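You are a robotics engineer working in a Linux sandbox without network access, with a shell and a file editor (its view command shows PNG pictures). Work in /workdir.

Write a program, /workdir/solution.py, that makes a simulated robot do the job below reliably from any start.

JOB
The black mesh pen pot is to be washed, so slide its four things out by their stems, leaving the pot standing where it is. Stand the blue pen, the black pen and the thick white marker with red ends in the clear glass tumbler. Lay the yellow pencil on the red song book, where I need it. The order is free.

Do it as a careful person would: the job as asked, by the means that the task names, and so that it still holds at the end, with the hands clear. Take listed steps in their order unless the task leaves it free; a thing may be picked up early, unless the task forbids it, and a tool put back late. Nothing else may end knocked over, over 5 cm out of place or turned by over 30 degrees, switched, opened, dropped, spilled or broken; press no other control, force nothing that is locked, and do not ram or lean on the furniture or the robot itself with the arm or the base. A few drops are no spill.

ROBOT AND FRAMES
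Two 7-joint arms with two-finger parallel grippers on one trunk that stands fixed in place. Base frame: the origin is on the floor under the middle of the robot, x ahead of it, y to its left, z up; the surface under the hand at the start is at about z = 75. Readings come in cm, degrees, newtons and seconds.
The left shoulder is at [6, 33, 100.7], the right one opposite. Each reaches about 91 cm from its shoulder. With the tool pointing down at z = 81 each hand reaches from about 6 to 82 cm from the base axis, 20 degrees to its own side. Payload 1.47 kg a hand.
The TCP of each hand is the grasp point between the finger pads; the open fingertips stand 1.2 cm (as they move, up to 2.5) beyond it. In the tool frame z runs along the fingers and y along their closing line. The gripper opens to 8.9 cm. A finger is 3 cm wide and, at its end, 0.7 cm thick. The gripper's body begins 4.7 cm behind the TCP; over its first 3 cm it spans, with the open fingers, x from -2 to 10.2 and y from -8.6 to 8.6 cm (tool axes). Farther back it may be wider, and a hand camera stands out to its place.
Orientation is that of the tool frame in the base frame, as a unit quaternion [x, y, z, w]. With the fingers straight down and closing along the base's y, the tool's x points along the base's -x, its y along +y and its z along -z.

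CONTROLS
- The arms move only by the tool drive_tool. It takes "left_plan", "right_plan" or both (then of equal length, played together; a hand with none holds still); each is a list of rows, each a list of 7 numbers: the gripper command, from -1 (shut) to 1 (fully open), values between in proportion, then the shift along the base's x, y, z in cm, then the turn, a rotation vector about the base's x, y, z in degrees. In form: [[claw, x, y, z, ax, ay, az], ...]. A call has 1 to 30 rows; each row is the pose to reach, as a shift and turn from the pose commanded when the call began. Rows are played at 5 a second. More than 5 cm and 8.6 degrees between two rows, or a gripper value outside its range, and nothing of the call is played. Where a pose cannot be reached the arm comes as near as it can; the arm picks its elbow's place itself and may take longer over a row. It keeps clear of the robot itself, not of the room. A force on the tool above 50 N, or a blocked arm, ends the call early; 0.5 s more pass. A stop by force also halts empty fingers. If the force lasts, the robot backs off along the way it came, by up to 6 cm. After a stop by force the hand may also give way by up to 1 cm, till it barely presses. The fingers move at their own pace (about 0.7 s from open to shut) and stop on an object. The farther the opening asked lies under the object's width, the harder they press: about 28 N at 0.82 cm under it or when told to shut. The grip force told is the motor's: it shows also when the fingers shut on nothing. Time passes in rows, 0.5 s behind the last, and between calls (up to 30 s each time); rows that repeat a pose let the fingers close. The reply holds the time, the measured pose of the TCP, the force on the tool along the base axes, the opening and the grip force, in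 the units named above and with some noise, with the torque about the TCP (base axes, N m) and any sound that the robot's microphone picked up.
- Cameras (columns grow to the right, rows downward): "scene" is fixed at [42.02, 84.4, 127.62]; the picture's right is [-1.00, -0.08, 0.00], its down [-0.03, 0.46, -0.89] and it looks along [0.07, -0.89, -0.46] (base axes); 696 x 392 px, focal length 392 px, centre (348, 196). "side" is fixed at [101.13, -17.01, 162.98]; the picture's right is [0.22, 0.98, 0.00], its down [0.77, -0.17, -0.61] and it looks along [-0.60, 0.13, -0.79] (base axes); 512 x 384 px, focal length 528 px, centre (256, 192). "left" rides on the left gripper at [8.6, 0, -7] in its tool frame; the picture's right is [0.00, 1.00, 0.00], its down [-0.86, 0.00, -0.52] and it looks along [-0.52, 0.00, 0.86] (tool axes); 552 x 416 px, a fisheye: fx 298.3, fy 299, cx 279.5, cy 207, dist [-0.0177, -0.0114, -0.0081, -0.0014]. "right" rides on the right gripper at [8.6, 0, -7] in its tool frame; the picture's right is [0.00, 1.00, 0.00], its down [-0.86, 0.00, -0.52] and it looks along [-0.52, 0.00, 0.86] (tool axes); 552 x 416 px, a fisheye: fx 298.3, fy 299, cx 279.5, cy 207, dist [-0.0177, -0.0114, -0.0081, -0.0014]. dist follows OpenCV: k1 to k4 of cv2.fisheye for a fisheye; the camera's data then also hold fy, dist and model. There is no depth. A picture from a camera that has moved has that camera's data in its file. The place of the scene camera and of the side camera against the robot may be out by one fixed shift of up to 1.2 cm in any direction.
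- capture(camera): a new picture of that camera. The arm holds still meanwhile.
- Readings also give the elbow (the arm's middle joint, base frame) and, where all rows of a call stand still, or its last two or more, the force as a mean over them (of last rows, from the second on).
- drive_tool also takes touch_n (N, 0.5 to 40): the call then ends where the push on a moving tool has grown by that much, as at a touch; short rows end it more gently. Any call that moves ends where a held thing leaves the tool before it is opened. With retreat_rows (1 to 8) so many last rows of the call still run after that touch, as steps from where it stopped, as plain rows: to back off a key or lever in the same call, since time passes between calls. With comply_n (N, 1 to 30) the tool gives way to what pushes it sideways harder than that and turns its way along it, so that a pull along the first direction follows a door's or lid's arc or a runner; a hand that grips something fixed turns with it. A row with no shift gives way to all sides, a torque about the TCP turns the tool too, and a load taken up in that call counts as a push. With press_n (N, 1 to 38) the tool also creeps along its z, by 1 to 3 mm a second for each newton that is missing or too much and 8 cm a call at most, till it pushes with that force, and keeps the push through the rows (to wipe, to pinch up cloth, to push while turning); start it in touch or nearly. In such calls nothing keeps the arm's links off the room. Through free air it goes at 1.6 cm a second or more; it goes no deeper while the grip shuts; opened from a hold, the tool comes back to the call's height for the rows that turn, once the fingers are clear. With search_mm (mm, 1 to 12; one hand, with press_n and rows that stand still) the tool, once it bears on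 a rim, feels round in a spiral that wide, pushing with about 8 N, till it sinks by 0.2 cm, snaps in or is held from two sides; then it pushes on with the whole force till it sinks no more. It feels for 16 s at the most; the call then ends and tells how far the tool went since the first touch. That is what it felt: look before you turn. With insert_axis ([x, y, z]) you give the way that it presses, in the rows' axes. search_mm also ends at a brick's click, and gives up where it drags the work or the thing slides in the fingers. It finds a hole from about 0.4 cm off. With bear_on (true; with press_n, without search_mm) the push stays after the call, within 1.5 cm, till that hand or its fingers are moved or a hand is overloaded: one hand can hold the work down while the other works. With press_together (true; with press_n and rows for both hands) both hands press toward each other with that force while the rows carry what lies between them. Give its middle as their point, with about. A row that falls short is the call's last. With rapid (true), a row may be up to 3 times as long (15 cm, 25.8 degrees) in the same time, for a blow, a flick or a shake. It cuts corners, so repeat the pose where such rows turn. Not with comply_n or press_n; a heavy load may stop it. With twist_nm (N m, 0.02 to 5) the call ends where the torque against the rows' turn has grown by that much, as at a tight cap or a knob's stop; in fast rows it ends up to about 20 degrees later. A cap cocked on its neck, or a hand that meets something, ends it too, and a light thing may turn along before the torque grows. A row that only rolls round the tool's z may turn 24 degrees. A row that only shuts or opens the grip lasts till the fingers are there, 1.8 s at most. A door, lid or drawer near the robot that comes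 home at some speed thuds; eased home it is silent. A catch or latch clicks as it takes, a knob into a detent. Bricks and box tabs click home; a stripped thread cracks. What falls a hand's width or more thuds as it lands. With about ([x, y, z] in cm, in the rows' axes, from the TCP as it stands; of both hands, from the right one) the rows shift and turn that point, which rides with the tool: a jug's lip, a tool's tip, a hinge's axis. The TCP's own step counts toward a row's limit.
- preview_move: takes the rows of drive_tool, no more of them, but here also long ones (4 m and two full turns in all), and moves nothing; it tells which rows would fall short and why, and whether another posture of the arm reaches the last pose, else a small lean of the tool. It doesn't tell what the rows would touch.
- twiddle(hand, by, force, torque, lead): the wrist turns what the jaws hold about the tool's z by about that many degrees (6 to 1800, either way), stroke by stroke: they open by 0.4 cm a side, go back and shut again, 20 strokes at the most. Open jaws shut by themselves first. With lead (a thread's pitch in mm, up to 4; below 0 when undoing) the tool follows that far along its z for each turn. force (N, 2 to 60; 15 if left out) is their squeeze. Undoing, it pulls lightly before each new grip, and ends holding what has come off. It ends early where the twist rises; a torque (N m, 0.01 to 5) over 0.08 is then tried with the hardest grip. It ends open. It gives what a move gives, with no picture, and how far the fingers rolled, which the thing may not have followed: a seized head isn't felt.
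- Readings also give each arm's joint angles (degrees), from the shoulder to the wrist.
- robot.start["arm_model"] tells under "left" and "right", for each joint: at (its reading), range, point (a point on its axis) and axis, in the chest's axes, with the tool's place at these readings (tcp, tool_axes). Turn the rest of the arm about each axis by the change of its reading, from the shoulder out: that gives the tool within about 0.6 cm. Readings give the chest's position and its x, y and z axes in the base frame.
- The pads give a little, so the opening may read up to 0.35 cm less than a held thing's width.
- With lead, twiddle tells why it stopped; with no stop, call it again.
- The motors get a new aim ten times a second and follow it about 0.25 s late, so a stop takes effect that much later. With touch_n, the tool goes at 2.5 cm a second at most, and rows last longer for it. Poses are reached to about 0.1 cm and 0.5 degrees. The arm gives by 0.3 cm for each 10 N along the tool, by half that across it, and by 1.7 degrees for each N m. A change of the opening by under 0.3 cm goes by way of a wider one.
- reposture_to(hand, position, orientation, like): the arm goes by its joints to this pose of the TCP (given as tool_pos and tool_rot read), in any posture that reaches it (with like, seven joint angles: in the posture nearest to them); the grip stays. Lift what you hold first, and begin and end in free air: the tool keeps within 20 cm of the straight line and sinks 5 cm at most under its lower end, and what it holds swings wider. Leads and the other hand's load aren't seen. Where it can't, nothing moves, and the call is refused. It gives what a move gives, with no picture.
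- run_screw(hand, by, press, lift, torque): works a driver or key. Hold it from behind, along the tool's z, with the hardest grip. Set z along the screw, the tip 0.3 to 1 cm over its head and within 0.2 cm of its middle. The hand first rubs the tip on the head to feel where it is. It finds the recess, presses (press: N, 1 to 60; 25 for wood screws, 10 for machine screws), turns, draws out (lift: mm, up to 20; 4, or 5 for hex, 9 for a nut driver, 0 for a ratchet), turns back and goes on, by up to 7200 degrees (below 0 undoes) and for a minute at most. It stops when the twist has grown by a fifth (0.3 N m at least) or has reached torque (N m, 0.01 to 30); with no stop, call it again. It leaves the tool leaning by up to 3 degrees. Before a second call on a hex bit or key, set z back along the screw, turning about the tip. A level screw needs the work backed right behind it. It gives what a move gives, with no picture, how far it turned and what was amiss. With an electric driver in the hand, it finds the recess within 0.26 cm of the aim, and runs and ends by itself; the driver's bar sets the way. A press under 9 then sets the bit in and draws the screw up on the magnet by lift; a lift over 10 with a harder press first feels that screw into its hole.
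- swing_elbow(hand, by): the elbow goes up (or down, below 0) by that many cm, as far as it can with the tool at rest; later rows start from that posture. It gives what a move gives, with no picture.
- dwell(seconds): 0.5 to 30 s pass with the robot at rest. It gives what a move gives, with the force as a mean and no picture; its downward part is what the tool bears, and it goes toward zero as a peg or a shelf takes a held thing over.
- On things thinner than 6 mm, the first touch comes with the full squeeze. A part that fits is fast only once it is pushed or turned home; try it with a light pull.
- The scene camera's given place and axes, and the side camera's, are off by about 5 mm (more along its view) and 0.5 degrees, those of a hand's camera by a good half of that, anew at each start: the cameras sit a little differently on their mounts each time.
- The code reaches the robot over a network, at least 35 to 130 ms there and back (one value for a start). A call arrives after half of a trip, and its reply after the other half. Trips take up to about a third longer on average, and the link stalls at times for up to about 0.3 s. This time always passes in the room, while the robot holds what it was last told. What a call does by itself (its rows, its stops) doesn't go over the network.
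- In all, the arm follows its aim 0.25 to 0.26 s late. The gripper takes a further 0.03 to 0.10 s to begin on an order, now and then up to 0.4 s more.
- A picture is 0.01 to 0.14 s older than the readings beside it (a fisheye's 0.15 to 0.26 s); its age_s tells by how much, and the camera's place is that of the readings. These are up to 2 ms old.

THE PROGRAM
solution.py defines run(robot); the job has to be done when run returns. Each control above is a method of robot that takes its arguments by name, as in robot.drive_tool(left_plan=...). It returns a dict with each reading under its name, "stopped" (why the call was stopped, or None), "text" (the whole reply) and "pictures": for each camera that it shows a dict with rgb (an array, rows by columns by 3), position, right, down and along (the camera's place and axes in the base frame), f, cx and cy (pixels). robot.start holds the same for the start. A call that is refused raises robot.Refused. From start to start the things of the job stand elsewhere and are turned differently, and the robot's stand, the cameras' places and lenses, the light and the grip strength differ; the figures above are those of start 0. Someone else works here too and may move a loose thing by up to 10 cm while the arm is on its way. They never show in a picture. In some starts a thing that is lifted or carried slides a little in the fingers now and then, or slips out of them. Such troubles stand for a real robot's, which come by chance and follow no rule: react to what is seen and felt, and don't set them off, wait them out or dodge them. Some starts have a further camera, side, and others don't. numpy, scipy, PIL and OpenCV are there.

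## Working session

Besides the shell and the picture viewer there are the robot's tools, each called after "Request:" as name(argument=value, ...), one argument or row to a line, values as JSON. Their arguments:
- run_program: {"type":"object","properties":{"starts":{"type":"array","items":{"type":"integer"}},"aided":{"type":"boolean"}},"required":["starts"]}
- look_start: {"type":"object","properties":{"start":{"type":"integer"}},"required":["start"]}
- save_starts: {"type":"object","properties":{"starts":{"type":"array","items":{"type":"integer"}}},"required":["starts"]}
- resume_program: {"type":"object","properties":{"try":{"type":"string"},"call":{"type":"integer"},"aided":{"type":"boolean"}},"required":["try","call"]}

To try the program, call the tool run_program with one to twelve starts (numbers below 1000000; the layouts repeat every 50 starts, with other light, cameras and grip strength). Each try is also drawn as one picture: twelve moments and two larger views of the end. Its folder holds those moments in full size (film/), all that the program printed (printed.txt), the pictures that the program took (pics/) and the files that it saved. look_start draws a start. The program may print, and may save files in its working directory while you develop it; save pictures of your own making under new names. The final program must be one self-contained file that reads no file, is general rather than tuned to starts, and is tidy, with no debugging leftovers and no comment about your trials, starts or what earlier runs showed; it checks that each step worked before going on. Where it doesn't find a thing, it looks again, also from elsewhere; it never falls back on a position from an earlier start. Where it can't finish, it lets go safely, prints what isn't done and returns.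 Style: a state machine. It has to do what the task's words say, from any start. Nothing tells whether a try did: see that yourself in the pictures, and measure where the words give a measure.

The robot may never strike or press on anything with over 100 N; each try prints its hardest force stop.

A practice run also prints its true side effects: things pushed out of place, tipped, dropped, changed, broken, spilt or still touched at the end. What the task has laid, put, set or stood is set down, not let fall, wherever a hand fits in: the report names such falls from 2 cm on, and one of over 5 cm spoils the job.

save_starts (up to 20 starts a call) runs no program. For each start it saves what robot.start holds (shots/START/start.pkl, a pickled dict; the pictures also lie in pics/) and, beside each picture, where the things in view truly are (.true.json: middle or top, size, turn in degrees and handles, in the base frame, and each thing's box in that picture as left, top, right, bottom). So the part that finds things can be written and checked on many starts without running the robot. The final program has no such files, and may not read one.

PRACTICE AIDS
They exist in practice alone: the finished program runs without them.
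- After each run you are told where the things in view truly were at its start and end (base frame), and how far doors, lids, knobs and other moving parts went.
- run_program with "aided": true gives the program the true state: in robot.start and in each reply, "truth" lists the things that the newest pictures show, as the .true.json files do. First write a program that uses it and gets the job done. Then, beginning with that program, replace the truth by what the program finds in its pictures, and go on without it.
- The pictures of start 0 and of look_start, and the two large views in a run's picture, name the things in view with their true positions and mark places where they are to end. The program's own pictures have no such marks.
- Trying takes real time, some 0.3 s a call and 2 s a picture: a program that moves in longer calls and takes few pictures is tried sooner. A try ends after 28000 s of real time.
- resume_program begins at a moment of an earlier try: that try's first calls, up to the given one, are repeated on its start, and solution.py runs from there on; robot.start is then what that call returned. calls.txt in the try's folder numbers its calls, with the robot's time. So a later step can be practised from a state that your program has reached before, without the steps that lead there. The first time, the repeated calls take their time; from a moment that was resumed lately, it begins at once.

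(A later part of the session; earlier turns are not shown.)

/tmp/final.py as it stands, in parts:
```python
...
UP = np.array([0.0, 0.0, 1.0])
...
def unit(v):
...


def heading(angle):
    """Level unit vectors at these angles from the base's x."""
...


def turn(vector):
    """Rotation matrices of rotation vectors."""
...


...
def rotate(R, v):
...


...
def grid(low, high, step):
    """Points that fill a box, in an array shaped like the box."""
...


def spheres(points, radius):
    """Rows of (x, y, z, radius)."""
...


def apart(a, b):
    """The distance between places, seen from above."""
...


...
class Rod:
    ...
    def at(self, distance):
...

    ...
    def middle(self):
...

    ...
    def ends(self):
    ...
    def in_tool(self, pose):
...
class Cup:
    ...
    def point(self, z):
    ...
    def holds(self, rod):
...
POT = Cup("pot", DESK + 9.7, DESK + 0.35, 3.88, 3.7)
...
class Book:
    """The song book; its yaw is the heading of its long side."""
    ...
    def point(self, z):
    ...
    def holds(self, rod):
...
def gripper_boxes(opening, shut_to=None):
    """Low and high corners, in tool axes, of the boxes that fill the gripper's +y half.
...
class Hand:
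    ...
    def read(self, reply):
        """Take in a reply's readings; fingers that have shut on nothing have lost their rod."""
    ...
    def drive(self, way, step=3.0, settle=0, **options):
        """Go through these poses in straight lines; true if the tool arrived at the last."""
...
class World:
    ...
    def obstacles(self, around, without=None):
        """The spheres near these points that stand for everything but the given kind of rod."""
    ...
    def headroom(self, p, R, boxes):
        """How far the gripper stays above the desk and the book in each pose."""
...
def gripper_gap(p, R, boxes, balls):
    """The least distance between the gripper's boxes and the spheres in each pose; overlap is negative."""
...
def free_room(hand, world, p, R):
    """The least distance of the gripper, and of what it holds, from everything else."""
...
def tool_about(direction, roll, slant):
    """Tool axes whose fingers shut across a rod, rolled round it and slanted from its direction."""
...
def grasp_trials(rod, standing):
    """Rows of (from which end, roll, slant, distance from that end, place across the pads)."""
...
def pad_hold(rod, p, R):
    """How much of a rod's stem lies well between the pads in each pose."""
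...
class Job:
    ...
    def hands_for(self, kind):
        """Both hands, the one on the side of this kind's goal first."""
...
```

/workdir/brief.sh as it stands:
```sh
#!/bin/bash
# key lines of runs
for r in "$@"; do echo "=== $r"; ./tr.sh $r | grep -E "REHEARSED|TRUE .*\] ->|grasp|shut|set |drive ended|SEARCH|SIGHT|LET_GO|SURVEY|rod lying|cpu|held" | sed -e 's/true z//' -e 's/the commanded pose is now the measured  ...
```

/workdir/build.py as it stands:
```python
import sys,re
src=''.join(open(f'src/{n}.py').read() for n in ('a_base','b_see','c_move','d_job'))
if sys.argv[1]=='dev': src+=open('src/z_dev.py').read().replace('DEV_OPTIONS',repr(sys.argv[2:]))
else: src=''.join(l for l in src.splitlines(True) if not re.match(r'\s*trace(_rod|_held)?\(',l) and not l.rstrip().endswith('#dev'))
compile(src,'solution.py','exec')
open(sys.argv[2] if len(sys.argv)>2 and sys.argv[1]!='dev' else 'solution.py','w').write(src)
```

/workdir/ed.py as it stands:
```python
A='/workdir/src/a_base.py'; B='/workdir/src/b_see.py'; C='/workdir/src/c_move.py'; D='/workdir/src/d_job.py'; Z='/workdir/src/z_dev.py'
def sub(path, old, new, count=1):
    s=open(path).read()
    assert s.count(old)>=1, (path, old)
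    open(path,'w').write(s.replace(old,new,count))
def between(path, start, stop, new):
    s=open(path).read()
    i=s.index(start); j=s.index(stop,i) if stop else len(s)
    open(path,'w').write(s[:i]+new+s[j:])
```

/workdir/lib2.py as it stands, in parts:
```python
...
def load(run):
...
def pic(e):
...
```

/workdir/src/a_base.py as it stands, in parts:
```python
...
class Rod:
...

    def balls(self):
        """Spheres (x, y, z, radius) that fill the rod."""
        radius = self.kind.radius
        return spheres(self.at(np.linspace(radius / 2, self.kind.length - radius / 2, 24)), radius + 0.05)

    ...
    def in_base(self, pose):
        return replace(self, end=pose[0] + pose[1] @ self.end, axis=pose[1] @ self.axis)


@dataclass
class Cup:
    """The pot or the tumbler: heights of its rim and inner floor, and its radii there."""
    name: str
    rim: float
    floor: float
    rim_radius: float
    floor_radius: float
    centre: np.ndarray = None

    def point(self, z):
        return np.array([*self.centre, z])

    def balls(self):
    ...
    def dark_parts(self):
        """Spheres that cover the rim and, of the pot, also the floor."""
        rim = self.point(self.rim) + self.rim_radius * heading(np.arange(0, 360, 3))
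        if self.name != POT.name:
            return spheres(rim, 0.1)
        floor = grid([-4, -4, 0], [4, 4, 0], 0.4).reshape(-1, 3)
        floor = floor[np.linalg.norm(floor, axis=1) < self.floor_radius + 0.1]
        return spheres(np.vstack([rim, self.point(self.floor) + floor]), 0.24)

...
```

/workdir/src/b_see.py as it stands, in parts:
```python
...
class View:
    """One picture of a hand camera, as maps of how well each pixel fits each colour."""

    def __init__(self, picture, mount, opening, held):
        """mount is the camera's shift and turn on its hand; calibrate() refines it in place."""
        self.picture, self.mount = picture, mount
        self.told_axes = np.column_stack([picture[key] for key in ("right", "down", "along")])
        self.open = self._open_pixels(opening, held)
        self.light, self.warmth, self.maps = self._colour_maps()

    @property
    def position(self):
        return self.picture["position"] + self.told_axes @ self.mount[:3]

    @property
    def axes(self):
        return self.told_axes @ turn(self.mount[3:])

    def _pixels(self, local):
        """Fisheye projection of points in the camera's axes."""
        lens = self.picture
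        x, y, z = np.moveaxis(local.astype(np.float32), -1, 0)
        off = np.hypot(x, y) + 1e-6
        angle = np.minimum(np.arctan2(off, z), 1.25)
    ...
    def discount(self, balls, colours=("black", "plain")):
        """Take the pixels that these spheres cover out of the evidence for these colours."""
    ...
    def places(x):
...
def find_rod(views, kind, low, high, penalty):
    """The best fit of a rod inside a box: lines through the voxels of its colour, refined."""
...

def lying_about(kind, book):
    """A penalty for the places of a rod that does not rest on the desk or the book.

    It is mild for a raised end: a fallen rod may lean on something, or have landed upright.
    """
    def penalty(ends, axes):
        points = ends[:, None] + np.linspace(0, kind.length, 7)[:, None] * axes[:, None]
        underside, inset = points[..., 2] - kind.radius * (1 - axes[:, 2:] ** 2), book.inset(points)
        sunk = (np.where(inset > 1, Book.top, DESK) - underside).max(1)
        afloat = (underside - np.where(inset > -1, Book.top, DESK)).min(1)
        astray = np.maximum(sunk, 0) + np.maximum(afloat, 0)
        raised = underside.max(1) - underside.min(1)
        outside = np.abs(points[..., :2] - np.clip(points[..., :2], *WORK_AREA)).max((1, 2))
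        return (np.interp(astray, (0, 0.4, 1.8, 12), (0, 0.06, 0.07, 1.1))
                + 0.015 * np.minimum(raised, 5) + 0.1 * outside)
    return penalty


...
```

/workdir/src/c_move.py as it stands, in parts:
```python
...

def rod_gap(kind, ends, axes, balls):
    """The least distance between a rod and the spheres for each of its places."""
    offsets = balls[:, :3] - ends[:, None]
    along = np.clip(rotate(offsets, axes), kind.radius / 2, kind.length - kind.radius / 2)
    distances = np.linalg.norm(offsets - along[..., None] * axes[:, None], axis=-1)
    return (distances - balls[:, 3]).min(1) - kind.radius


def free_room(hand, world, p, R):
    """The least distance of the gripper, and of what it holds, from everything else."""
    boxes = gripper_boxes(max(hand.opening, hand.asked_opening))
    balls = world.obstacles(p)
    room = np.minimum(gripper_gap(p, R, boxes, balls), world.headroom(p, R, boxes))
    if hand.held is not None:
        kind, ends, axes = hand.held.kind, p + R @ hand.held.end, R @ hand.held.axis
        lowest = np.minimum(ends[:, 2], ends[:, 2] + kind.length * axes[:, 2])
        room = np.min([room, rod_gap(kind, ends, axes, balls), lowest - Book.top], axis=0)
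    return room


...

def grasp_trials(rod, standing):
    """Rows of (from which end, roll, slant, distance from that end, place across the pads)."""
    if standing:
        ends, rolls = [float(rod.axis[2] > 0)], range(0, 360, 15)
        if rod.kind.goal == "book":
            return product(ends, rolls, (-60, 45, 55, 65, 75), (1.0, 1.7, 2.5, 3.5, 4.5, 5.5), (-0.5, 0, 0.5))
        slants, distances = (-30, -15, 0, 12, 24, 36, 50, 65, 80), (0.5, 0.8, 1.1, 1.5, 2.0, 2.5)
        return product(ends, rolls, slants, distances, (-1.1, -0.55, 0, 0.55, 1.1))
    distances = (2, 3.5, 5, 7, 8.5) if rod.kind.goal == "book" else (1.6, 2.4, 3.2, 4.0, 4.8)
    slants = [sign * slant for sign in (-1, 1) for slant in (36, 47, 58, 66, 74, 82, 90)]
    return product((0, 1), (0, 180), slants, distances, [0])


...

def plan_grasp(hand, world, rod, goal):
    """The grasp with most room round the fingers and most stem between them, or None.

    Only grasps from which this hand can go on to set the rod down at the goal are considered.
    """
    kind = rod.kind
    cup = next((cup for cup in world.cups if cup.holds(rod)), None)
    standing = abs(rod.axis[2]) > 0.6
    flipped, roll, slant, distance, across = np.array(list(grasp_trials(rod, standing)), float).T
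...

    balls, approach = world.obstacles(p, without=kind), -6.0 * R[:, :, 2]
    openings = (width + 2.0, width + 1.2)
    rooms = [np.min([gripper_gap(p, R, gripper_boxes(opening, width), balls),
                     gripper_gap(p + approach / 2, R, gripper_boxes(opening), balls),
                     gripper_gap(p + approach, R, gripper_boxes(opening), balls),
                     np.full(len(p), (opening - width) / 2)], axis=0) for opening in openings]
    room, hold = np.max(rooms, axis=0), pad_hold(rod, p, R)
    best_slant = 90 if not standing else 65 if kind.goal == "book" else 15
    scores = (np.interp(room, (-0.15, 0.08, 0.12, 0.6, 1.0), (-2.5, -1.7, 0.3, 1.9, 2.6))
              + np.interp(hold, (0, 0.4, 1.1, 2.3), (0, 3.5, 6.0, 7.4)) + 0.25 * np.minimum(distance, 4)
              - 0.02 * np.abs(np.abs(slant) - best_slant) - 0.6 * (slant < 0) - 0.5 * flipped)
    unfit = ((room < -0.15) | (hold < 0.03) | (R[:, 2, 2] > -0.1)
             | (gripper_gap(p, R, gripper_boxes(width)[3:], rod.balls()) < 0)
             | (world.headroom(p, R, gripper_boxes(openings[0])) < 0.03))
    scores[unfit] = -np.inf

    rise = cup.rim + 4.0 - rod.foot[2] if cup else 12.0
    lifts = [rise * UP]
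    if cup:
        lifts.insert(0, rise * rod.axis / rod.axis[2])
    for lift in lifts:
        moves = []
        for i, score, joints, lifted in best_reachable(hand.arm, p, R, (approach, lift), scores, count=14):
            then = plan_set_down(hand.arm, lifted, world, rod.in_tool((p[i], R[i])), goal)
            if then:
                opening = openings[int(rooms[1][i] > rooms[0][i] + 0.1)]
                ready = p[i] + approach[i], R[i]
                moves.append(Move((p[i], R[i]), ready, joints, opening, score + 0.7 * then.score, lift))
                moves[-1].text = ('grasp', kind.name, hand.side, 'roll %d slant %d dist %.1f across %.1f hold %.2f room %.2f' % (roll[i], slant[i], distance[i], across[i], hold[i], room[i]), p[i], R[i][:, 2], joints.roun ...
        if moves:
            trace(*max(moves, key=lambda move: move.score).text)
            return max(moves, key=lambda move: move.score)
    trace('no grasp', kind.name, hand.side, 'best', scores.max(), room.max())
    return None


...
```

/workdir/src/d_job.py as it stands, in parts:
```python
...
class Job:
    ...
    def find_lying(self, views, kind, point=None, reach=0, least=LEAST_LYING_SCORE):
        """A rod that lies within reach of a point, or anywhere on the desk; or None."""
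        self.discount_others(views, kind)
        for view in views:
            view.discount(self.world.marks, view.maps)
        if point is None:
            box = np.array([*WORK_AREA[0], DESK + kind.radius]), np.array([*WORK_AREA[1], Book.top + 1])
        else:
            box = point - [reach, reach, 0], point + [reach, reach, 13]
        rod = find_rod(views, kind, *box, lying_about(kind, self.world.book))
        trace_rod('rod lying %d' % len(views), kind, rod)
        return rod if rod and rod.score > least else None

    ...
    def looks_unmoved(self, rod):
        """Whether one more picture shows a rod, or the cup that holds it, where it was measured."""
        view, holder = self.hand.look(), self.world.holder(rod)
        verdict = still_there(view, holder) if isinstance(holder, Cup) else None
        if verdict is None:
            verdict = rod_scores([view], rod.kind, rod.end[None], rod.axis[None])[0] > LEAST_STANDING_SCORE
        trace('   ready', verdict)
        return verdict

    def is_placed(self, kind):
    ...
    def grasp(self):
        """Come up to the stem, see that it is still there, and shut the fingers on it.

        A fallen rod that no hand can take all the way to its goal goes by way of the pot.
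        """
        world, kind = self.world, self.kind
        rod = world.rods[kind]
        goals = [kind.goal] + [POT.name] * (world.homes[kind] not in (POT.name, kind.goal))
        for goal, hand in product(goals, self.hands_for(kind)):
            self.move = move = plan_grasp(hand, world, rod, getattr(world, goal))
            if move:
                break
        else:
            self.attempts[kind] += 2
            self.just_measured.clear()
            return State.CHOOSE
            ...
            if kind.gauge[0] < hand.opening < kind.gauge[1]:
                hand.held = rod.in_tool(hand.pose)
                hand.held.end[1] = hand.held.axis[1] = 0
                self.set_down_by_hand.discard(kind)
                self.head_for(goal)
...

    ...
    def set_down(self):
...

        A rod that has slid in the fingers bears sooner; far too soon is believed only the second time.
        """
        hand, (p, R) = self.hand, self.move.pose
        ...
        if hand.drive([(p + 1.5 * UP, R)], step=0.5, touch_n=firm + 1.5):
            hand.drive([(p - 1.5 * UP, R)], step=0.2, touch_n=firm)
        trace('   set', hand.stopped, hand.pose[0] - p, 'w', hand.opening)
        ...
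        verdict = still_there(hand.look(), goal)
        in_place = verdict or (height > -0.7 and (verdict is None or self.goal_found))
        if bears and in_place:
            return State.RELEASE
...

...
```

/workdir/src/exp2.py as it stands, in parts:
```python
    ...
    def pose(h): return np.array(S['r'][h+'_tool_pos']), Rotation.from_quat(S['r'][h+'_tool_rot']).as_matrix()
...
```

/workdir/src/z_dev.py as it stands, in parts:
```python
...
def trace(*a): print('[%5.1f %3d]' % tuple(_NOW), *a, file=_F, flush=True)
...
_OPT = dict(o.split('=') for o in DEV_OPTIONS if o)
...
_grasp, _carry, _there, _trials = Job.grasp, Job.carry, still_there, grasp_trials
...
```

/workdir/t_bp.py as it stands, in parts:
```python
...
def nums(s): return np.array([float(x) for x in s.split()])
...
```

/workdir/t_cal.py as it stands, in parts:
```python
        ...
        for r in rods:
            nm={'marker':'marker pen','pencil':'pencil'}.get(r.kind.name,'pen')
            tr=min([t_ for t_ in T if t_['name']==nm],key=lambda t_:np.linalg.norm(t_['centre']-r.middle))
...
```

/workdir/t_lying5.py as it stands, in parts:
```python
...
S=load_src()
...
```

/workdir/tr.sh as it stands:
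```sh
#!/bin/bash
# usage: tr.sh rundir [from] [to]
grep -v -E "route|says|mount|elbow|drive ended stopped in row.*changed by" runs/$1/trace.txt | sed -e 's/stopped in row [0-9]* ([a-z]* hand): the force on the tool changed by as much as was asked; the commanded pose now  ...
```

```bash
cd /workdir && cat > /tmp/e1.py <<'E'
import sys; sys.path.insert(0,'/workdir')
from ed import *
# rods
sub(A,'''    def balls(self):
        """Spheres (x, y, z, radius) that fill the rod."""''','''    @property
    def stands(self):
        return abs(self.axis[2]) > 0.6

    def balls(self):
        """Spheres (x, y, z, radius) that fill the rod."""''')
sub(A,'''        return replace(self, end=pose[0] + pose[1] @ self.end, axis=pose[1] @ self.axis)
''','''        return replace(self, end=pose[0] + pose[1] @ self.end, axis=pose[1] @ self.axis)

    def gripped(self, pose):
        """The rod in tool axes, as the pads line it up when they shut on it in this pose."""
        rod = self.in_tool(pose)
        along, axis = -rod.end @ rod.axis, unit(rod.axis * [1, 0, 1])
        return replace(self, end=rod.at(along) * [1, 0, 1] - along * axis, axis=axis)


def rod_gap(kind, ends, axes, balls):
    """The least distance between a rod and the spheres for each of its places."""
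    offsets = balls[:, :3] - ends[:, None]
    along = np.clip(rotate(offsets, axes), kind.radius / 2, kind.length - kind.radius / 2)
    distances = np.linalg.norm(offsets - along[..., None] * axes[:, None], axis=-1)
    return (distances - balls[:, 3]).min(1) - kind.radius
''')
between(C,'def rod_gap(','def free_room(','')
between(A,'''    def balls(self):
        """Spheres (x, y, z, radius) that outline the wall."""''','''        floor = grid([-4''','''    def ring(self, step, drop=0.0):
        """Points round the wall, so many degrees apart and so far under the rim."""
        return self.point(self.rim - drop) + self.rim_radius * heading(np.arange(0, 360, step))

    def balls(self):
        """Spheres (x, y, z, radius) that outline the wall."""
        return spheres(np.vstack([self.ring(9, 0.05)] + [self.ring(20, drop) for drop in (2, 4.5, 7)]), 0.18)

    def dark_parts(self):
        """Spheres that cover the rim and, of the pot, also the floor."""
        rim = self.ring(3)
        if self.name != POT.name:
            return spheres(rim, 0.1)
''')
# lying
sub(B,'''def lying_about(kind, book):
    """A penalty for the places of a rod that does not rest on the desk or the book.
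''','''def lying_about(kind, book, cups):
    """A penalty for the places of a rod that does not rest on the desk, the book or a cup's rim.
''')
sub(B,'''        astray = np.maximum(sunk, 0) + np.maximum(afloat, 0)
''','''        astray = np.maximum(sunk, 0) + np.maximum(afloat, 0)
        for cup in cups:
            overhang = np.maximum(apart(points[:, 3], cup.centre) - cup.rim_radius - 1, 0)
            off_rim = np.abs(rod_gap(kind, ends, axes, spheres(cup.ring(9), 0.1)))
            astray = np.minimum(astray, 0.4 + overhang + off_rim + np.maximum(sunk, 0))
''')
sub(D,'lying_about(kind, self.world.book)','lying_about(kind, self.world.book, self.world.cups)')
# skew
sub(C,'''def grasp_trials(rod, standing):
    """Rows of (from which end, roll, slant, distance from that end, place across the pads)."""
    if standing:''','''def grasp_trials(rod):
    """Rows of (from which end, roll, slant, distance from that end, place across the pads)."""
    if rod.stands:''')
between(C,'def plan_grasp(','    best_slant =','''def plan_grasp(hand, world, rod, goal, skew):
    """The grasp with most room round the fingers and most stem between them, or None.

    Only grasps from which this hand can go on to set the rod down at the goal are considered.
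    With a skew the hand is turned against a lying rod, which swings round as the fingers shut.
    """
    kind = rod.kind
    cup = next((cup for cup in world.cups if cup.holds(rod)), None)
    flipped, roll, slant, distance, across = np.array(list(grasp_trials(rod)), float).T
    direction = rod.axis * (1 - 2 * flipped[:, None])
    held_at = rod.at(flipped * kind.length) + distance[:, None] * direction
    direction = rotate(turn(skew * UP), direction)
    R = tool_about(direction, roll, slant)
    p = held_at - rotate(R, np.outer(across, [1, 0, 0]) + [0, 0, 1.5 if kind.goal == "book" else 1.0])
    width = 2 * kind.radius
    if not rod.stands:
        sunk = np.maximum(0.08 - world.headroom(p, R, gripper_boxes(width)), 0)
        p -= (sunk / np.maximum(-R[:, 2, 2], 0.3))[:, None] * R[:, :, 2]

    balls, approach = world.obstacles(p, without=kind), -6.0 * R[:, :, 2]
    span = width + 3.2 * np.tan(np.radians(abs(skew)))
    openings = (span + 2.0, span + 1.2)
    rooms = [np.min([gripper_gap(p, R, gripper_boxes(opening, width), balls),
                     gripper_gap(p + approach / 2, R, gripper_boxes(opening), balls),
                     gripper_gap(p + approach, R, gripper_boxes(opening), balls),
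                     np.full(len(p), (opening - span) / 2)], axis=0) for opening in openings]
    room, hold = np.max(rooms, axis=0), pad_hold(rod, p, R)
''')
sub(C,'best_slant = 90 if not standing','best_slant = 90 if not rod.stands')
sub(C,'''    scores[unfit] = -np.inf
''','''    if skew:
        stations = np.linspace(0, kind.length, 12) - distance[:, None]
        swung = held_at[:, None] + stations[..., None] * direction[:, None]
        for other in world.cups:
            unfit |= apart(swung, other.centre).min(1) < other.floor_radius + kind.radius
    scores[unfit] = -np.inf
''')
sub(C,'rod.in_tool((p[i], R[i]))','rod.gripped((p[i], R[i]))')
sub(C,"'roll %d slant %d dist %.1f across %.1f hold %.2f room %.2f' % (roll[i]","'skew %d roll %d slant %d dist %.1f across %.1f hold %.2f room %.2f' % (skew, roll[i]")
sub(D,'''        for goal, hand in product(goals, self.hands_for(kind)):
            self.move = move = plan_grasp(hand, world, rod, getattr(world, goal))
''','''        skews = (0,) if rod.stands else (0, 15, -15, 28, -28)
        for goal, skew, hand in product(goals, skews, self.hands_for(kind)):
            self.move = move = plan_grasp(hand, world, rod, getattr(world, goal), skew)
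''')
sub(D,'''                hand.held = rod.in_tool(hand.pose)
                hand.held.end[1] = hand.held.axis[1] = 0
''','''                hand.held = rod.gripped(hand.pose)
''')
# set down
sub(D,'''        A rod that has slid in the fingers bears sooner; far too soon is believed only the second time.
''','''        A rod that is not held quite as thought bears sooner or later than that. A large difference
        may as well mean that the goal was moved, so it is believed only the second time.
''')
sub(D,'''            hand.drive([(p - 1.5 * UP, R)], step=0.2, touch_n=firm)''','''            hand.drive([(p - (2.5 if self.lowered_before else 1.5) * UP, R)], step=0.2, touch_n=firm)''')
sub(D,'''        in_place = verdict or (height > -0.7 and (verdict is None or self.goal_found))
''','''        if verdict is None:
            in_place = height > -0.7 or (self.lowered_before and self.goal_found)
        else:
            in_place = verdict or (height > -0.7 and self.goal_found)
''')
sub(Z,'''def grasp_trials(rod, standing):
    rows = list(_trials(rod, standing))
    return [r for r in rows if standing or 'slant' not in _OPT or abs(r[2]) <= float(_OPT['slant'])]
''','''def grasp_trials(rod):
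    rows = list(_trials(rod))
    return [r for r in rows if rod.stands or 'slant' not in _OPT or abs(r[2]) <= float(_OPT['slant'])]
_plan_grasp = plan_grasp
def plan_grasp(hand, world, rod, goal, skew):
    if 'skew' in _OPT and not rod.stands and abs(skew) < float(_OPT['skew']) and _SKEWED[rod.kind] < 1: return None
    move = _plan_grasp(hand, world, rod, goal, skew)
    return move
_SKEWED = Counter()
''')
E
python3 /tmp/e1.py && for f in t_lying.py t_lying5.py; do python3 - $f <<'E'
import sys
s=open(sys.argv[1]).read()
s=s.replace("for goal,h in S.product((goal,w.pot),(hands","for goal,skew,h in S.product((goal,w.pot),(0,15,-15,28,-28),(hands").replace("S.plan_grasp(h,w,rod,goal)","S.plan_grasp(h,w,rod,goal,skew)").replace("rod.in_tool(mv.pose)","rod.gripped(mv.pose)").replace("if not route or","if not route or skew or")
open(sys.argv[1],'w').write(s)
E
done; (python3 t_lying5.py 1 150 > /tmp/a1.txt & python3 t_lying5.py 2 150 > /tmp/a2.txt; wait); cat /tmp/a1.txt /tmp/a2.txt | cut -c1-190; cat t_ly2.py
```

```text
73 blue pen tumbler mid [ 56. -12.] ax [0.17 0.99] pot [55.  0.] tum [ 50. -12.] 2.4s right skew 0 roll 180 slant 66 dist 2.4 across 0.0 hold 0.25 room 0.55 [   8.   14.    0.  126.   38.   
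138 pencil book mid [71.  6.] ax [0.59 0.81] pot [65.  5.] tum [ 52. -24.] 0.5s left skew 28 roll 180 slant 74 dist 5.0 across 0.0 hold 0.21 room 1.00 [ 13.  58.   0.  52.  17.  69. -91.] ->
150 150
48 marker tumbler mid [60. -5.] ax [ 0.23 -0.97] pot [65.  0.] tum [ 67. -14.] 0.9s right skew 15 roll 180 slant 90 dist 2.4 across 0.0 hold 2.09 room 0.35 [ 23.  33.   0.  94.   0.  53. -95
92 marker tumbler mid [47. -5.] ax [0.73 0.68] pot [55.  5.] tum [ 43. -14.] 0.6s right skew -15 roll 180 slant 90 dist 2.4 across 0.0 hold 2.09 room 0.45 [  35.   22.    0.  110.    0.   47
116 marker tumbler mid [68.  1.] ax [0.67 0.74] pot [60.  0.] tum [ 53. -18.] 1.9s left skew 28 roll 180 slant 82 dist 2.4 across 0.0 hold 2.15 room 1.00 [ 21.  60.   0.  47.   8.  72. -86.]
150 150
from t_bp import *
def lying(run):
    L=load(run); idx={e['call']:i for i,e in enumerate(L)}; mounts={'left':np.zeros(6),'right':np.zeros(6)}; book=None
    for l in open(f'runs/{run}/trace.txt'):
        m=re.match(r'\[.*?\]\s+mount (\w+) (\d) \[(.*?)\]',l)
        if m: mounts[m[1]]=nums(m[3])
        m=re.match(r'\[.*?\] book 4 Book\(centre=array\(\[(.*?),(.*?)\]\), yaw=(\d+)',l)
        if m: book=S.Book(np.array([float(m[1]),float(m[2])]),int(m[3]))
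        m=re.match(r'\[\s*[\d.]+\s+(\d+)\] rod lying 4 (.*?) score (\S+) mid \[(.*?)\] axis \[(.*?)\] ERR \[(.*?)\]',l)
        if m and float(m[3])>0.12:
            i=idx[int(m[1])]; es=L[i-3:i+1]; kind=[k for k in S.KINDS if k.name==m[2]][0]
            yield int(m[1]),es,mounts[es[0]['cam']],book,kind,nums(m[4]),nums(m[5]),nums(m[6]),float(m[3])
for run in sys.argv[1:]:
    for call,es,mount,book,kind,mid,ax,err,score in lying(run):
        views=[S.View(pic(e),mount,e['last'][e['cam']+'_gripper_width'],None) for e in es]
        pt=np.array([mid[0]+2,mid[1]-3,75]); rod=S.find_rod(views,kind,pt-[16,16,0],pt+[16,16,13],S.lying_about(kind,book))
        side=S.unit(np.cross(ax,S.UP)); e2=rod.middle-(mid-err); f=lambda e:'along %5.2f side %5.2f z %5.2f'%(e@ax,e@side,e[2])
        print(run,call,es[0]['cam'][0],kind.name[:5],'old %.2f'%score,f(err),'| new %.2f'%rod.score,f(e2),'dz %.2f'%rod.axis[2],flush=True)
```

```bash
cd /workdir && cat > t_rim.py <<'E'
from t_bp import *
from dataclasses import replace
def spots(run):
    L=load(run); idx={e['call']:i for i,e in enumerate(L)}; mounts={'left':np.zeros(6),'right':np.zeros(6)}; book=None; true={}
    for l in open(f'runs/{run}/trace.txt'):
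        m=re.match(r'\[.*?\]\s+mount (\w+) (\d) \[(.*?)\]',l)
        if m: mounts[m[1]]=nums(m[3])
        m=re.match(r'\[.*?\] TRUE (.*?) (None|\[.*?\]) -> \[(.*?)\] (\S+)',l)
        if m: true[m[1]]=(nums(m[3].replace(',',' ')),float(m[4]))
        m=re.match(r'\[.*?\] book 4 Book\(centre=array\(\[(.*?),(.*?)\]\), yaw=(\d+)',l)
        if m: book=S.Book(np.array([float(m[1]),float(m[2])]),int(m[3]))
        m=re.match(r'\[\s*[\d.]+\s+(\d+)\] rod lying 4 (.*?) score (\S+) mid \[(.*?)\] axis \[(.*?)\] ERR \[(.*?)\]',l)
        if m:
            i=idx[int(m[1])]; es=L[i-3:i+1]; kind=[k for k in S.KINDS if k.name==m[2]][0]
            yield int(m[1]),es,mounts[es[0]['cam']],book,kind,nums(m[4])-nums(m[6]),float(m[3]),dict(true)
for run in sys.argv[1:]:
    for call,es,mount,book,kind,mid,score,true in spots(run):
        cups=[replace(S.POT,centre=true['pen pot'][0][:2]),replace(S.TUMBLER,centre=true['tumbler'][0][:2])]
        if min(S.apart(c.centre,mid) for c in cups)>14: continue
        pt=np.array([mid[0]+1,mid[1]-1,75]); out=[]
        for k in S.KINDS:
            views=[S.View(pic(e),mount,e['last'][e['cam']+'_gripper_width'],None) for e in es]
            if k is S.BLACK_PEN:
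                for v in views: v.discount(np.vstack([c.dark_parts() for c in cups]))
            rod=S.find_rod(views,k,pt-[16,16,0],pt+[16,16,13],S.lying_about(k,book,cups))
            name={'marker':'marker pen','pencil':'pencil'}.get(k.name,'pen')
            c=[t['centre'] for e in es for t in e['truth'] if t['name']==name]
            err=min([np.linalg.norm(rod.middle-x) for x in c]+[99]) if rod else -1
            out.append('%s%s %.2f err %.1f z %.0f'%('*' if k is kind else '',k.name[:3],rod.score if rod else 0,err,rod.middle[2] if rod else 0))
        print(run,call,'old %.2f'%score,' | '.join(out),flush=True)
E
ls runs | grep -E "^01[3-6]" | tr '\n' ' '; (python3 t_rim.py $(ls runs | grep -E "^016_start10[0-4]") > /tmp/r1.txt 2>&1 & python3 t_rim.py $(ls runs | grep -E "^016_start10[5-9]|^01[45]") > /tmp/r2.txt 2>&1; wait); cat /tmp/r1.txt /tmp/r2.txt
```

```text
013_start50 013_start52 013_start54 013_start57 013_start59 013_start60 014_start102 014_start104 014_start107 014_start109 014_start117 014_start62 014_start63 014_start64 014_start65 014_start66 015_start112 015_start115 015_start152 015_start154 015_start159 015_start67 015_start68 015_start69 016_start100 016_start101 016_start103 016_start105 016_start106 016_start108 016_start111 016_start113 016_start116 016_start118 016_start100 139 old 0.55 mar 0.15 err 0.3 z 83 | *blu 0.55 err 0.2 z 76 | pen 0.00 err -1.0 z 0 | bla 0.20 err 0.7 z 76
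016_start101 80 old 0.50 *mar 0.50 err 0.3 z 82 | blu 0.14 err 4.4 z 87 | pen 0.38 err 0.4 z 84 | bla 0.00 err 3.8 z 80
016_start101 189 old -0.01 mar -0.10 err 36.2 z 80 | blu -0.03 err 20.1 z 78 | *pen 0.46 err 0.4 z 85 | bla 0.13 err 0.4 z 82
016_start101 265 old 0.33 mar 0.59 err 0.3 z 83 | blu 0.22 err 0.3 z 83 | pen -0.08 err 31.0 z 81 | *bla 0.33 err 0.5 z 76
016_start101 410 old 0.53 mar -0.14 err 39.4 z 82 | blu -0.12 err 15.5 z 80 | *pen 0.53 err 0.4 z 75 | bla -0.01 err 7.8 z 76
016_start103 195 old 0.37 mar -0.04 err 55.9 z 80 | blu 0.01 err 21.5 z 78 | *pen 0.37 err 0.8 z 75 | bla -0.01 err 3.1 z 82
014_start62 116 old 0.66 mar 0.46 err 0.2 z 83 | *blu 0.66 err 0.2 z 75 | pen -0.09 err 5.6 z 81 | bla 0.19 err 0.4 z 76
016_start105 164 old 0.51 mar 0.28 err 0.1 z 83 | *blu 0.51 err 0.3 z 76 | pen 0.48 err 0.4 z 84 | bla 0.13 err 1.1 z 84
016_start105 236 old 0.53 mar 0.01 err 37.1 z 76 | blu -0.15 err 4.8 z 86 | *pen 0.53 err 0.3 z 75 | bla 0.21 err 0.5 z 82
016_start106 104 old 0.67 mar 0.15 err 1.4 z 82 | *blu 0.67 err 0.3 z 76 | pen -0.16 err 4.8 z 83 | bla 0.18 err 0.8 z 75
016_start106 231 old 0.50 mar 0.28 err 0.2 z 83 | blu 0.06 err 3.6 z 83 | pen -0.15 err 57.6 z 82 | *bla 0.50 err 0.3 z 76
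016_start108 158 old -0.09 mar -0.02 err 3.6 z 85 | blu -0.06 err 17.6 z 79 | *pen 0.49 err 0.8 z 85 | bla 0.14 err 0.5 z 82
016_start108 233 old 0.51 mar 0.44 err 0.1 z 83 | blu -0.00 err 1.3 z 84 | pen 0.16 err 0.3 z 85 | *bla 0.51 err 0.9 z 76
016_start108 257 old -0.09 mar -0.00 err 3.0 z 84 | blu -0.08 err 26.2 z 80 | *pen 0.49 err 0.4 z 85 | bla 0.44 err 1.0 z 75
016_start108 299 old 0.50 mar 0.20 err 0.2 z 83 | blu 0.16 err 0.5 z 84 | pen 0.36 err 0.6 z 85 | *bla 0.50 err 0.2 z 76
016_start108 323 old -0.09 mar -0.00 err 3.4 z 84 | blu -0.08 err 26.5 z 79 | *pen 0.48 err 0.8 z 85 | bla 0.43 err 1.0 z 76
016_start108 349 old -0.07 mar -0.09 err 37.1 z 83 | blu -0.08 err 26.9 z 82 | *pen 0.14 err 0.6 z 85 | bla 0.33 err 1.3 z 75
016_start108 358 old 0.51 mar 0.19 err 0.5 z 83 | blu 0.15 err 0.6 z 84 | pen 0.40 err 0.3 z 85 | *bla 0.51 err 0.8 z 76
016_start108 367 old 0.48 mar 0.20 err 1.3 z 82 | blu 0.18 err 0.5 z 84 | pen 0.38 err 0.3 z 85 | *bla 0.48 err 0.2 z 76
016_start108 377 old -0.11 mar -0.10 err 32.7 z 81 | blu -0.06 err 27.6 z 79 | *pen 0.11 err 0.5 z 85 | bla 0.08 err 1.0 z 76
```

```bash
cd /workdir && python3 build.py dev drop=0.65
```

```text
(no output)
```

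Request:
run_program(
  starts=[108,101],
  aided=true,
)

```text
start 108: the program ran to its end; ended at 654 s after 342 calls; force stops 0; side effects: pen pot pencil2 was dropped, not set down; pencil was let fall 27 cm into its place; picture: runs/017_start108/film.png
truly, at the start (base frame, cm): pencil middle [62.8, -1.6, 83.9], turned 151.0 degrees; song book middle [47.8, 22.1, 75.7], turned 12.0 degrees; pen middle [59.9, -2.8, 82.5], turned 92.0 degrees; tumbler middle [61.9, -21.7, 79.6], turned 27.0 degrees; marker pen middle [60.2, 1.7, 82.1], turned 17.0 degrees; pen middle [62.5, 1.3, 82.5], turned -154.0 degrees; pen pot middle [60.0, 0.0, 79.9], turned -90.0 degrees
truly, at the end (base frame, cm): pencil middle [47.6, 21.5, 76.8], turned 104.0 degrees; song book middle [47.8, 22.1, 75.7], turned 12.0 degrees; pen middle [62.8, -22.3, 82.5], turned -105.0 degrees; tumbler middle [62.4, -21.7, 79.6], turned 24.0 degrees; marker pen middle [61.3, -22.6, 82.3], turned 5.0 degrees; pen middle [60.7, -19.7, 82.7], turned -69.0 degrees
truly, parts that move: highest b key turns from 0 (shut) to 3 (open) degrees: -0 at the start, -0 to -0 on the way, -0 at the end; highest a key turns from 0 (shut) to 3 (open) degrees: -0 at the start, -0 to -0 on the way, -0 at the end; top c key turns from 0 (shut) to 3 (open) degrees: -0 at the start, -0 to -0 on the way, -0 at the end; highest g key turns from 0 (shut) to 3 (open) degrees: -0 at the start, -0 to -0 on the way, -0 at the end; highest a sharp key turns from 0 (shut) to 3 (open) degrees: -0 at the start, -0 to -0 on the way, -0 at the end; highest f key turns from 0 (shut) to 3 (open) degrees: -0 at the start, -0 to -0 on the way, -0 at the end; highest g sharp key turns from 0 (shut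) to 3 (open) degrees: -0 at the start, -0 to -0 on the way, -0 at the end; highest e key turns from 0 (shut) to 3 (open) degrees: -0 at the start, -0 to -0 on the way, -0 at the end
(rehearsed drop)
The blue pen slipped out of the fingers.
(rehearsed drop)
The pencil slipped out of the fingers.
(rehearsed drop)
The black pen slipped out of the fingers.
Done: the three pens stand in the tumbler and the pencil lies on the book.

start 101: the program ran to its end; ended at 534 s after 271 calls; force stops 0; side effects: none; picture: runs/017_start101/film.png
truly, at the start (base frame, cm): pencil middle [62.8, -1.6, 83.9], turned 151.0 degrees; song book middle [50.7, 31.3, 75.7], turned -93.0 degrees; pen middle [59.9, -2.8, 82.5], turned 92.0 degrees; tumbler middle [61.6, -42.2, 79.6], turned -17.0 degrees; marker pen middle [60.2, 1.6, 82.1], turned 17.0 degrees; pen middle [62.5, 1.3, 82.5], turned -154.0 degrees; pen pot middle [60.0, 0.0, 79.9], turned -90.0 degrees; top c key middle [71.5, 31.6, 81.0], turned to -0.0 degrees (shut 0.0, open 3.0); highest b key middle [70.7, 33.7, 81.0], turned to -0.0 degrees (shut 0.0, open 3.0); highest a key middle [70.6, 36.2, 81.0], turned to -0.0 degrees (shut 0.0, open 3.0); highest a sharp key middle [74.1, 34.8, 82.3], turned to -0.0 degrees (shut 0.0, open 3.0); highest g key middle [70.6, 38.7, 81.0], turned to -0.0 degrees (shut 0.0, open 3.0); highest g sharp key middle [74.1, 37.4, 82.3], turned to -0.0 degrees (shut 0.0, open 3.0)
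truly, at the end (base frame, cm): pencil middle [51.0, 30.7, 76.8], turned 146.0 degrees; song book middle [50.7, 31.3, 75.7], turned -93.0 degrees; pen middle [60.6, -39.4, 83.2], turned -73.0 degrees; tumbler middle [61.6, -42.2, 79.6], turned -17.0 degrees; marker pen middle [64.1, -42.2, 83.0], turned -179.0 degrees; pen middle [58.6, -42.2, 83.1], turned 0.0 degrees
truly, parts that move: top c key turns from 0 (shut) to 3 (open) degrees: -0 at the start, -0 to -0 on the way, -0 at the end; highest b key turns from 0 (shut) to 3 (open) degrees: -0 at the start, -0 to -0 on the way, -0 at the end; highest a key turns from 0 (shut) to 3 (open) degrees: -0 at the start, -0 to -0 on the way, -0 at the end; highest a sharp key turns from 0 (shut) to 3 (open) degrees: -0 at the start, -0 to -0 on the way, -0 at the end; highest g key turns from 0 (shut) to 3 (open) degrees: -0 at the start, -0 to -0 on the way, -0 at the end; highest g sharp key turns from 0 (shut) to 3 (open) degrees: -0 at the start, -0 to -0 on the way, -0 at the end; highest f key turns from 0 (shut) to 3 (open) degrees: -0 at the start, -0 to -0 on the way, -0 at the end; highest e key turns from 0 (shut) to 3 (open) degrees: -0 at the start, -0 to -0 on the way, -0 at the end
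(rehearsed drop)
The blue pen slipped out of the fingers.
(rehearsed drop)
The pencil slipped out of the fingers.
(rehearsed drop)
The black pen slipped out of the fingers.
Done: the three pens stand in the tumbler and the pencil lies on the book.
```

```bash
cd /workdir && ./brief.sh 017_start108 017_start101
```

```text
=== 017_start108
[ 0.0 0] ## SURVEY None
[ 77.5 48] grasp marker right skew 0 roll 105 slant 12 dist 1.5 across -0.6 hold 2.03 room 0.48
[ 92.9 53] shut 1.69 [ 0.01 -0.01 0.14]
[ 99.3 56] held slide w 1.69 ERR [ 0.03 -0.21 -0.14] [88.0, 101.7] yaw -147.0 tilt 84
[106.9 58] set TOUCH [-0.04 -0.11 0.23] w 1.69
[144.5 86] grasp blue pen right skew 0 roll 105 slant 12 dist 2.0 across -0.6 hold 2.48 room 1.00
[158.1 91] shut 0.98 [-0.09 0.1 -0.06]
[163.0 93] REHEARSED DROP [ 59.89 -10.03 105.27]
[166.1 95] ## SEARCH blue pen
[198.4 116] rod lying 4 blue pen score 0.60 mid [ 59.22 -18.9 75.5 ] axis [0.62 0.79 0. ] ERR [ 0.02 -0.1 0. ] [75.0, 76.0] yaw 52.0 tilt 0
[198.4 116] grasp blue pen right skew 0 roll 180 slant 74 dist 2.4 across 0.0 hold 0.19 room 0.38
[218.1 122] shut 0.84 [-0.02 0.11 0.04]
[221.5 124] ## SEARCH blue pen
[254.0 144] rod lying 4 blue pen score 0.56 mid [ 59.22 -18.91 75.5 ] axis [0.63 0.78 0. ] ERR [ 0.02 -0.11 0. ] [75.0, 76.0] yaw 51.0 tilt 0
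[284.4 160] grasp pencil left skew 0 roll 225 slant 55 dist 2.5 across 0.5 hold 2.53 room 1.00
[295.5 165] shut 0.76 [-0.03 -0.01 0.01]
[302.4 167] REHEARSED DROP [ 47.84 13.45 107.39]
[305.4 169] ## SEARCH pencil
[319.4 177] rod lying 4 pencil score 0.46 mid [46.42 17.82 76.78] axis [-0.27 0.96 0. ] ERR [-0.18 0.62 -0.02] [76.2, 77.3] yaw 105.0 tilt 51
[319.4 177] grasp pencil left skew 0 roll 180 slant 90 dist 5.0 across 0.0 hold 1.44 room 1.00
[336.1 183] shut 0.78 [ 0.08 -0.01 0.08]
[340.0 186] held slide w 0.78 ERR [-0.2 0.53 -0.04] [88.3, 90.1] yaw 104.0 tilt 50
[348.2 188] set TOUCH [ 0. 0.04 -0.44] w 0.68
[366.0 200] rod lying 4 pencil score 0.53 mid [47.4 22.37 76.78] axis [ 0.24 -0.97 -0. ] ERR [-0.2 0.87 -0.02] [76.3, 77.3] yaw 104.0 tilt 72
[389.7 215] grasp black pen right skew 0 roll 210 slant 24 dist 2.0 across 0.6 hold 2.40 room 1.00
[411.8 221] shut 0.99 [-0.04 0.01 -0.03]
[416.7 223] REHEARSED DROP [ 63.98 -0.84 105.31]
[419.6 225] ## SEARCH black pen
[435.4 237] grasp black pen right skew 0 roll 225 slant 80 dist 1.5 across 1.1 hold 0.85 room 0.14
[456.5 243] shut 1.15 [-0.05 0.01 0.05]
[460.1 244] ## SIGHT_GOAL black pen
[468.3 248] held slide w 0.96 ERR [-0.15 -0.19 -0.04] [88.2, 102.4] yaw -25.0 tilt 99
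[475.7 250] set TOUCH [0.04 0.04 0.29] w 0.96
[513.8 275] rod lying 4 blue pen score 0.55 mid [ 59.22 -18.96 75.5 ] axis [ 0.63 0.77 -0. ] ERR [ 0.02 -0.16 -0. ] [75.0, 76.0] yaw 51.0 tilt 0
[513.8 275] grasp blue pen right skew 0 roll 180 slant 36 dist 3.2 across 0.0 hold 0.15 room 0.37
[526.3 279] shut 0.45 [0.06 0.01 0.17]
[529.8 281] ## SEARCH blue pen
[564.3 301] rod lying 4 blue pen score 0.57 mid [ 59.49 -18.44 75.55] axis [ 0.61 0.79 -0.01] ERR [-0.01 -0.14 0.05] [74.9, 76.1] yaw 53.0 tilt 11
[564.3 301] grasp blue pen right skew 0 roll 0 slant -74 dist 3.2 across 0.0 hold 0.46 room 0.28
[577.0 306] shut 0.86 [0.18 0.04 0.02]
[579.7 307] ## SIGHT_GOAL blue pen
[583.0 309] TRUE tumbler [61.9, -21.7, 79.6] -> [62.4, -21.7, 79.6] 24.0
[586.6 311] held slide w 0.92 ERR [-0.07 -1.72 -0.67] [89.3, 102.5] yaw -94.0 tilt 116
[594.6 313] set TOUCH [ 0.1 0. -0.39] w 0.88
[644.6 340] rod lying 4 pencil score 0.54 mid [47.41 22.31 76.78] axis [ 0.24 -0.97 -0. ] ERR [-0.19 0.81 -0.02] [76.3, 77.3] yaw 104.0 tilt 72
[654.4 342] cpu 56.688156517
=== 017_start101
[ 0.0 0] ## SURVEY None
[ 83.6 51] grasp marker right skew 0 roll 75 slant 12 dist 1.5 across -0.6 hold 2.03 room 0.52
[ 97.4 55] shut 1.68 [-0.03 -0.03 0.09]
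[105.8 58] held slide w 1.68 ERR [-0.17 0.02 -0.05] [87.9, 101.7] yaw -180.0 tilt 82
[113.3 60] set TOUCH [ 0.02 -0.01 0.28] w 1.68
[155.1 90] grasp blue pen right skew 0 roll 30 slant 12 dist 2.0 across -0.6 hold 2.48 room 1.00
[176.1 96] shut 1.0 [ 0.1 -0.06 0.14]
[181.4 98] REHEARSED DROP [ 59.6 -15.85 101.44]
[184.2 100] ## SEARCH blue pen
[197.9 108] rod lying 4 blue pen score 0.53 mid [ 51.12 -14.04 75.5 ] axis [ 1. -0.09 0. ] ERR [-0.08 0.16 -0.1 ] [74.8, 76.3] yaw -5.0 tilt 36
[197.9 108] grasp blue pen right skew 0 roll 180 slant 90 dist 2.4 across 0.0 hold 2.01 room 1.00
[211.6 113] shut 0.98 [ 0. -0.06 -0.02]
[214.4 114] ## SIGHT_GOAL blue pen
[223.9 118] held slide w 0.98 ERR [0.1 0.07 0.16] [87.9, 102.1] yaw -74.0 tilt 81
[231.3 120] set TOUCH [-0.06 0.05 0.35] w 0.98
[278.5 150] grasp pencil left skew 0 roll 225 slant 55 dist 2.5 across 0.5 hold 2.53 room 1.00
[289.8 155] shut 0.79 [-0.04 -0.03 0.1 ]
[297.8 157] REHEARSED DROP [ 48.56 19.72 107.48]
[301.2 159] ## SEARCH pencil
[315.5 167] rod lying 4 pencil score 0.55 mid [44.87 18.86 76.07] axis [-0.16 0.98 0.08] ERR [ 0.07 0.46 -0.13] [74.8, 77.6] yaw 99.0 tilt 50
[315.5 167] grasp pencil left skew 0 roll 180 slant 90 dist 5.0 across 0.0 hold 2.40 room 1.00
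[332.6 173] shut 0.71 [-0.01 -0.07 -0.04]
[337.6 176] held slide w 0.71 ERR [-0.4 0.29 -0.2 ] [88.6, 90.1] yaw 146.0 tilt 44
[345.5 178] set TOUCH [ 0.07 -0.06 -0.21] w 0.71
[363.3 190] rod lying 4 pencil score 0.54 mid [50.77 30.85 76.78] axis [-0.83 0.56 -0. ] ERR [-0.23 0.15 -0.02] [76.2, 77.3] yaw 146.0 tilt 36
[384.5 203] grasp black pen right skew 0 roll 210 slant 24 dist 2.0 across 0.6 hold 2.40 room 0.97
[404.4 208] shut 1.12 [ 0.02 0.07 -0.06]
[415.4 211] REHEARSED DROP [ 60.7 -34.62 108.36]
[418.4 213] ## SEARCH black pen
[451.0 233] rod lying 4 black pen score 0.44 mid [ 50.68 -36.99 75.48] axis [-0.96 -0.27 -0. ] ERR [-1.02 -0.09 0.08] [74.7, 76.2] yaw 15.0 tilt 36
[451.0 233] grasp black pen right skew 0 roll 180 slant 90 dist 2.4 across 0.0 hold 1.65 room 1.00
[462.6 237] shut 1.27 [-0.08 -0.01 0.1 ]
[465.4 238] ## SIGHT_GOAL black pen
[474.7 242] held slide w 1.27 ERR [-0.22 -0.01 1.02] [87.3, 101.5] yaw 2.0 tilt 96
[481.2 244] set TOUCH [-0.07 -0.07 1.2 ] w 1.27
[523.7 269] rod lying 4 pencil score 0.55 mid [50.75 30.89 76.78] axis [-0.83 0.56 -0. ] ERR [-0.25 0.19 -0.02] [76.2, 77.3] yaw 146.0 tilt 36
[534.1 271] cpu 37.956061072
```

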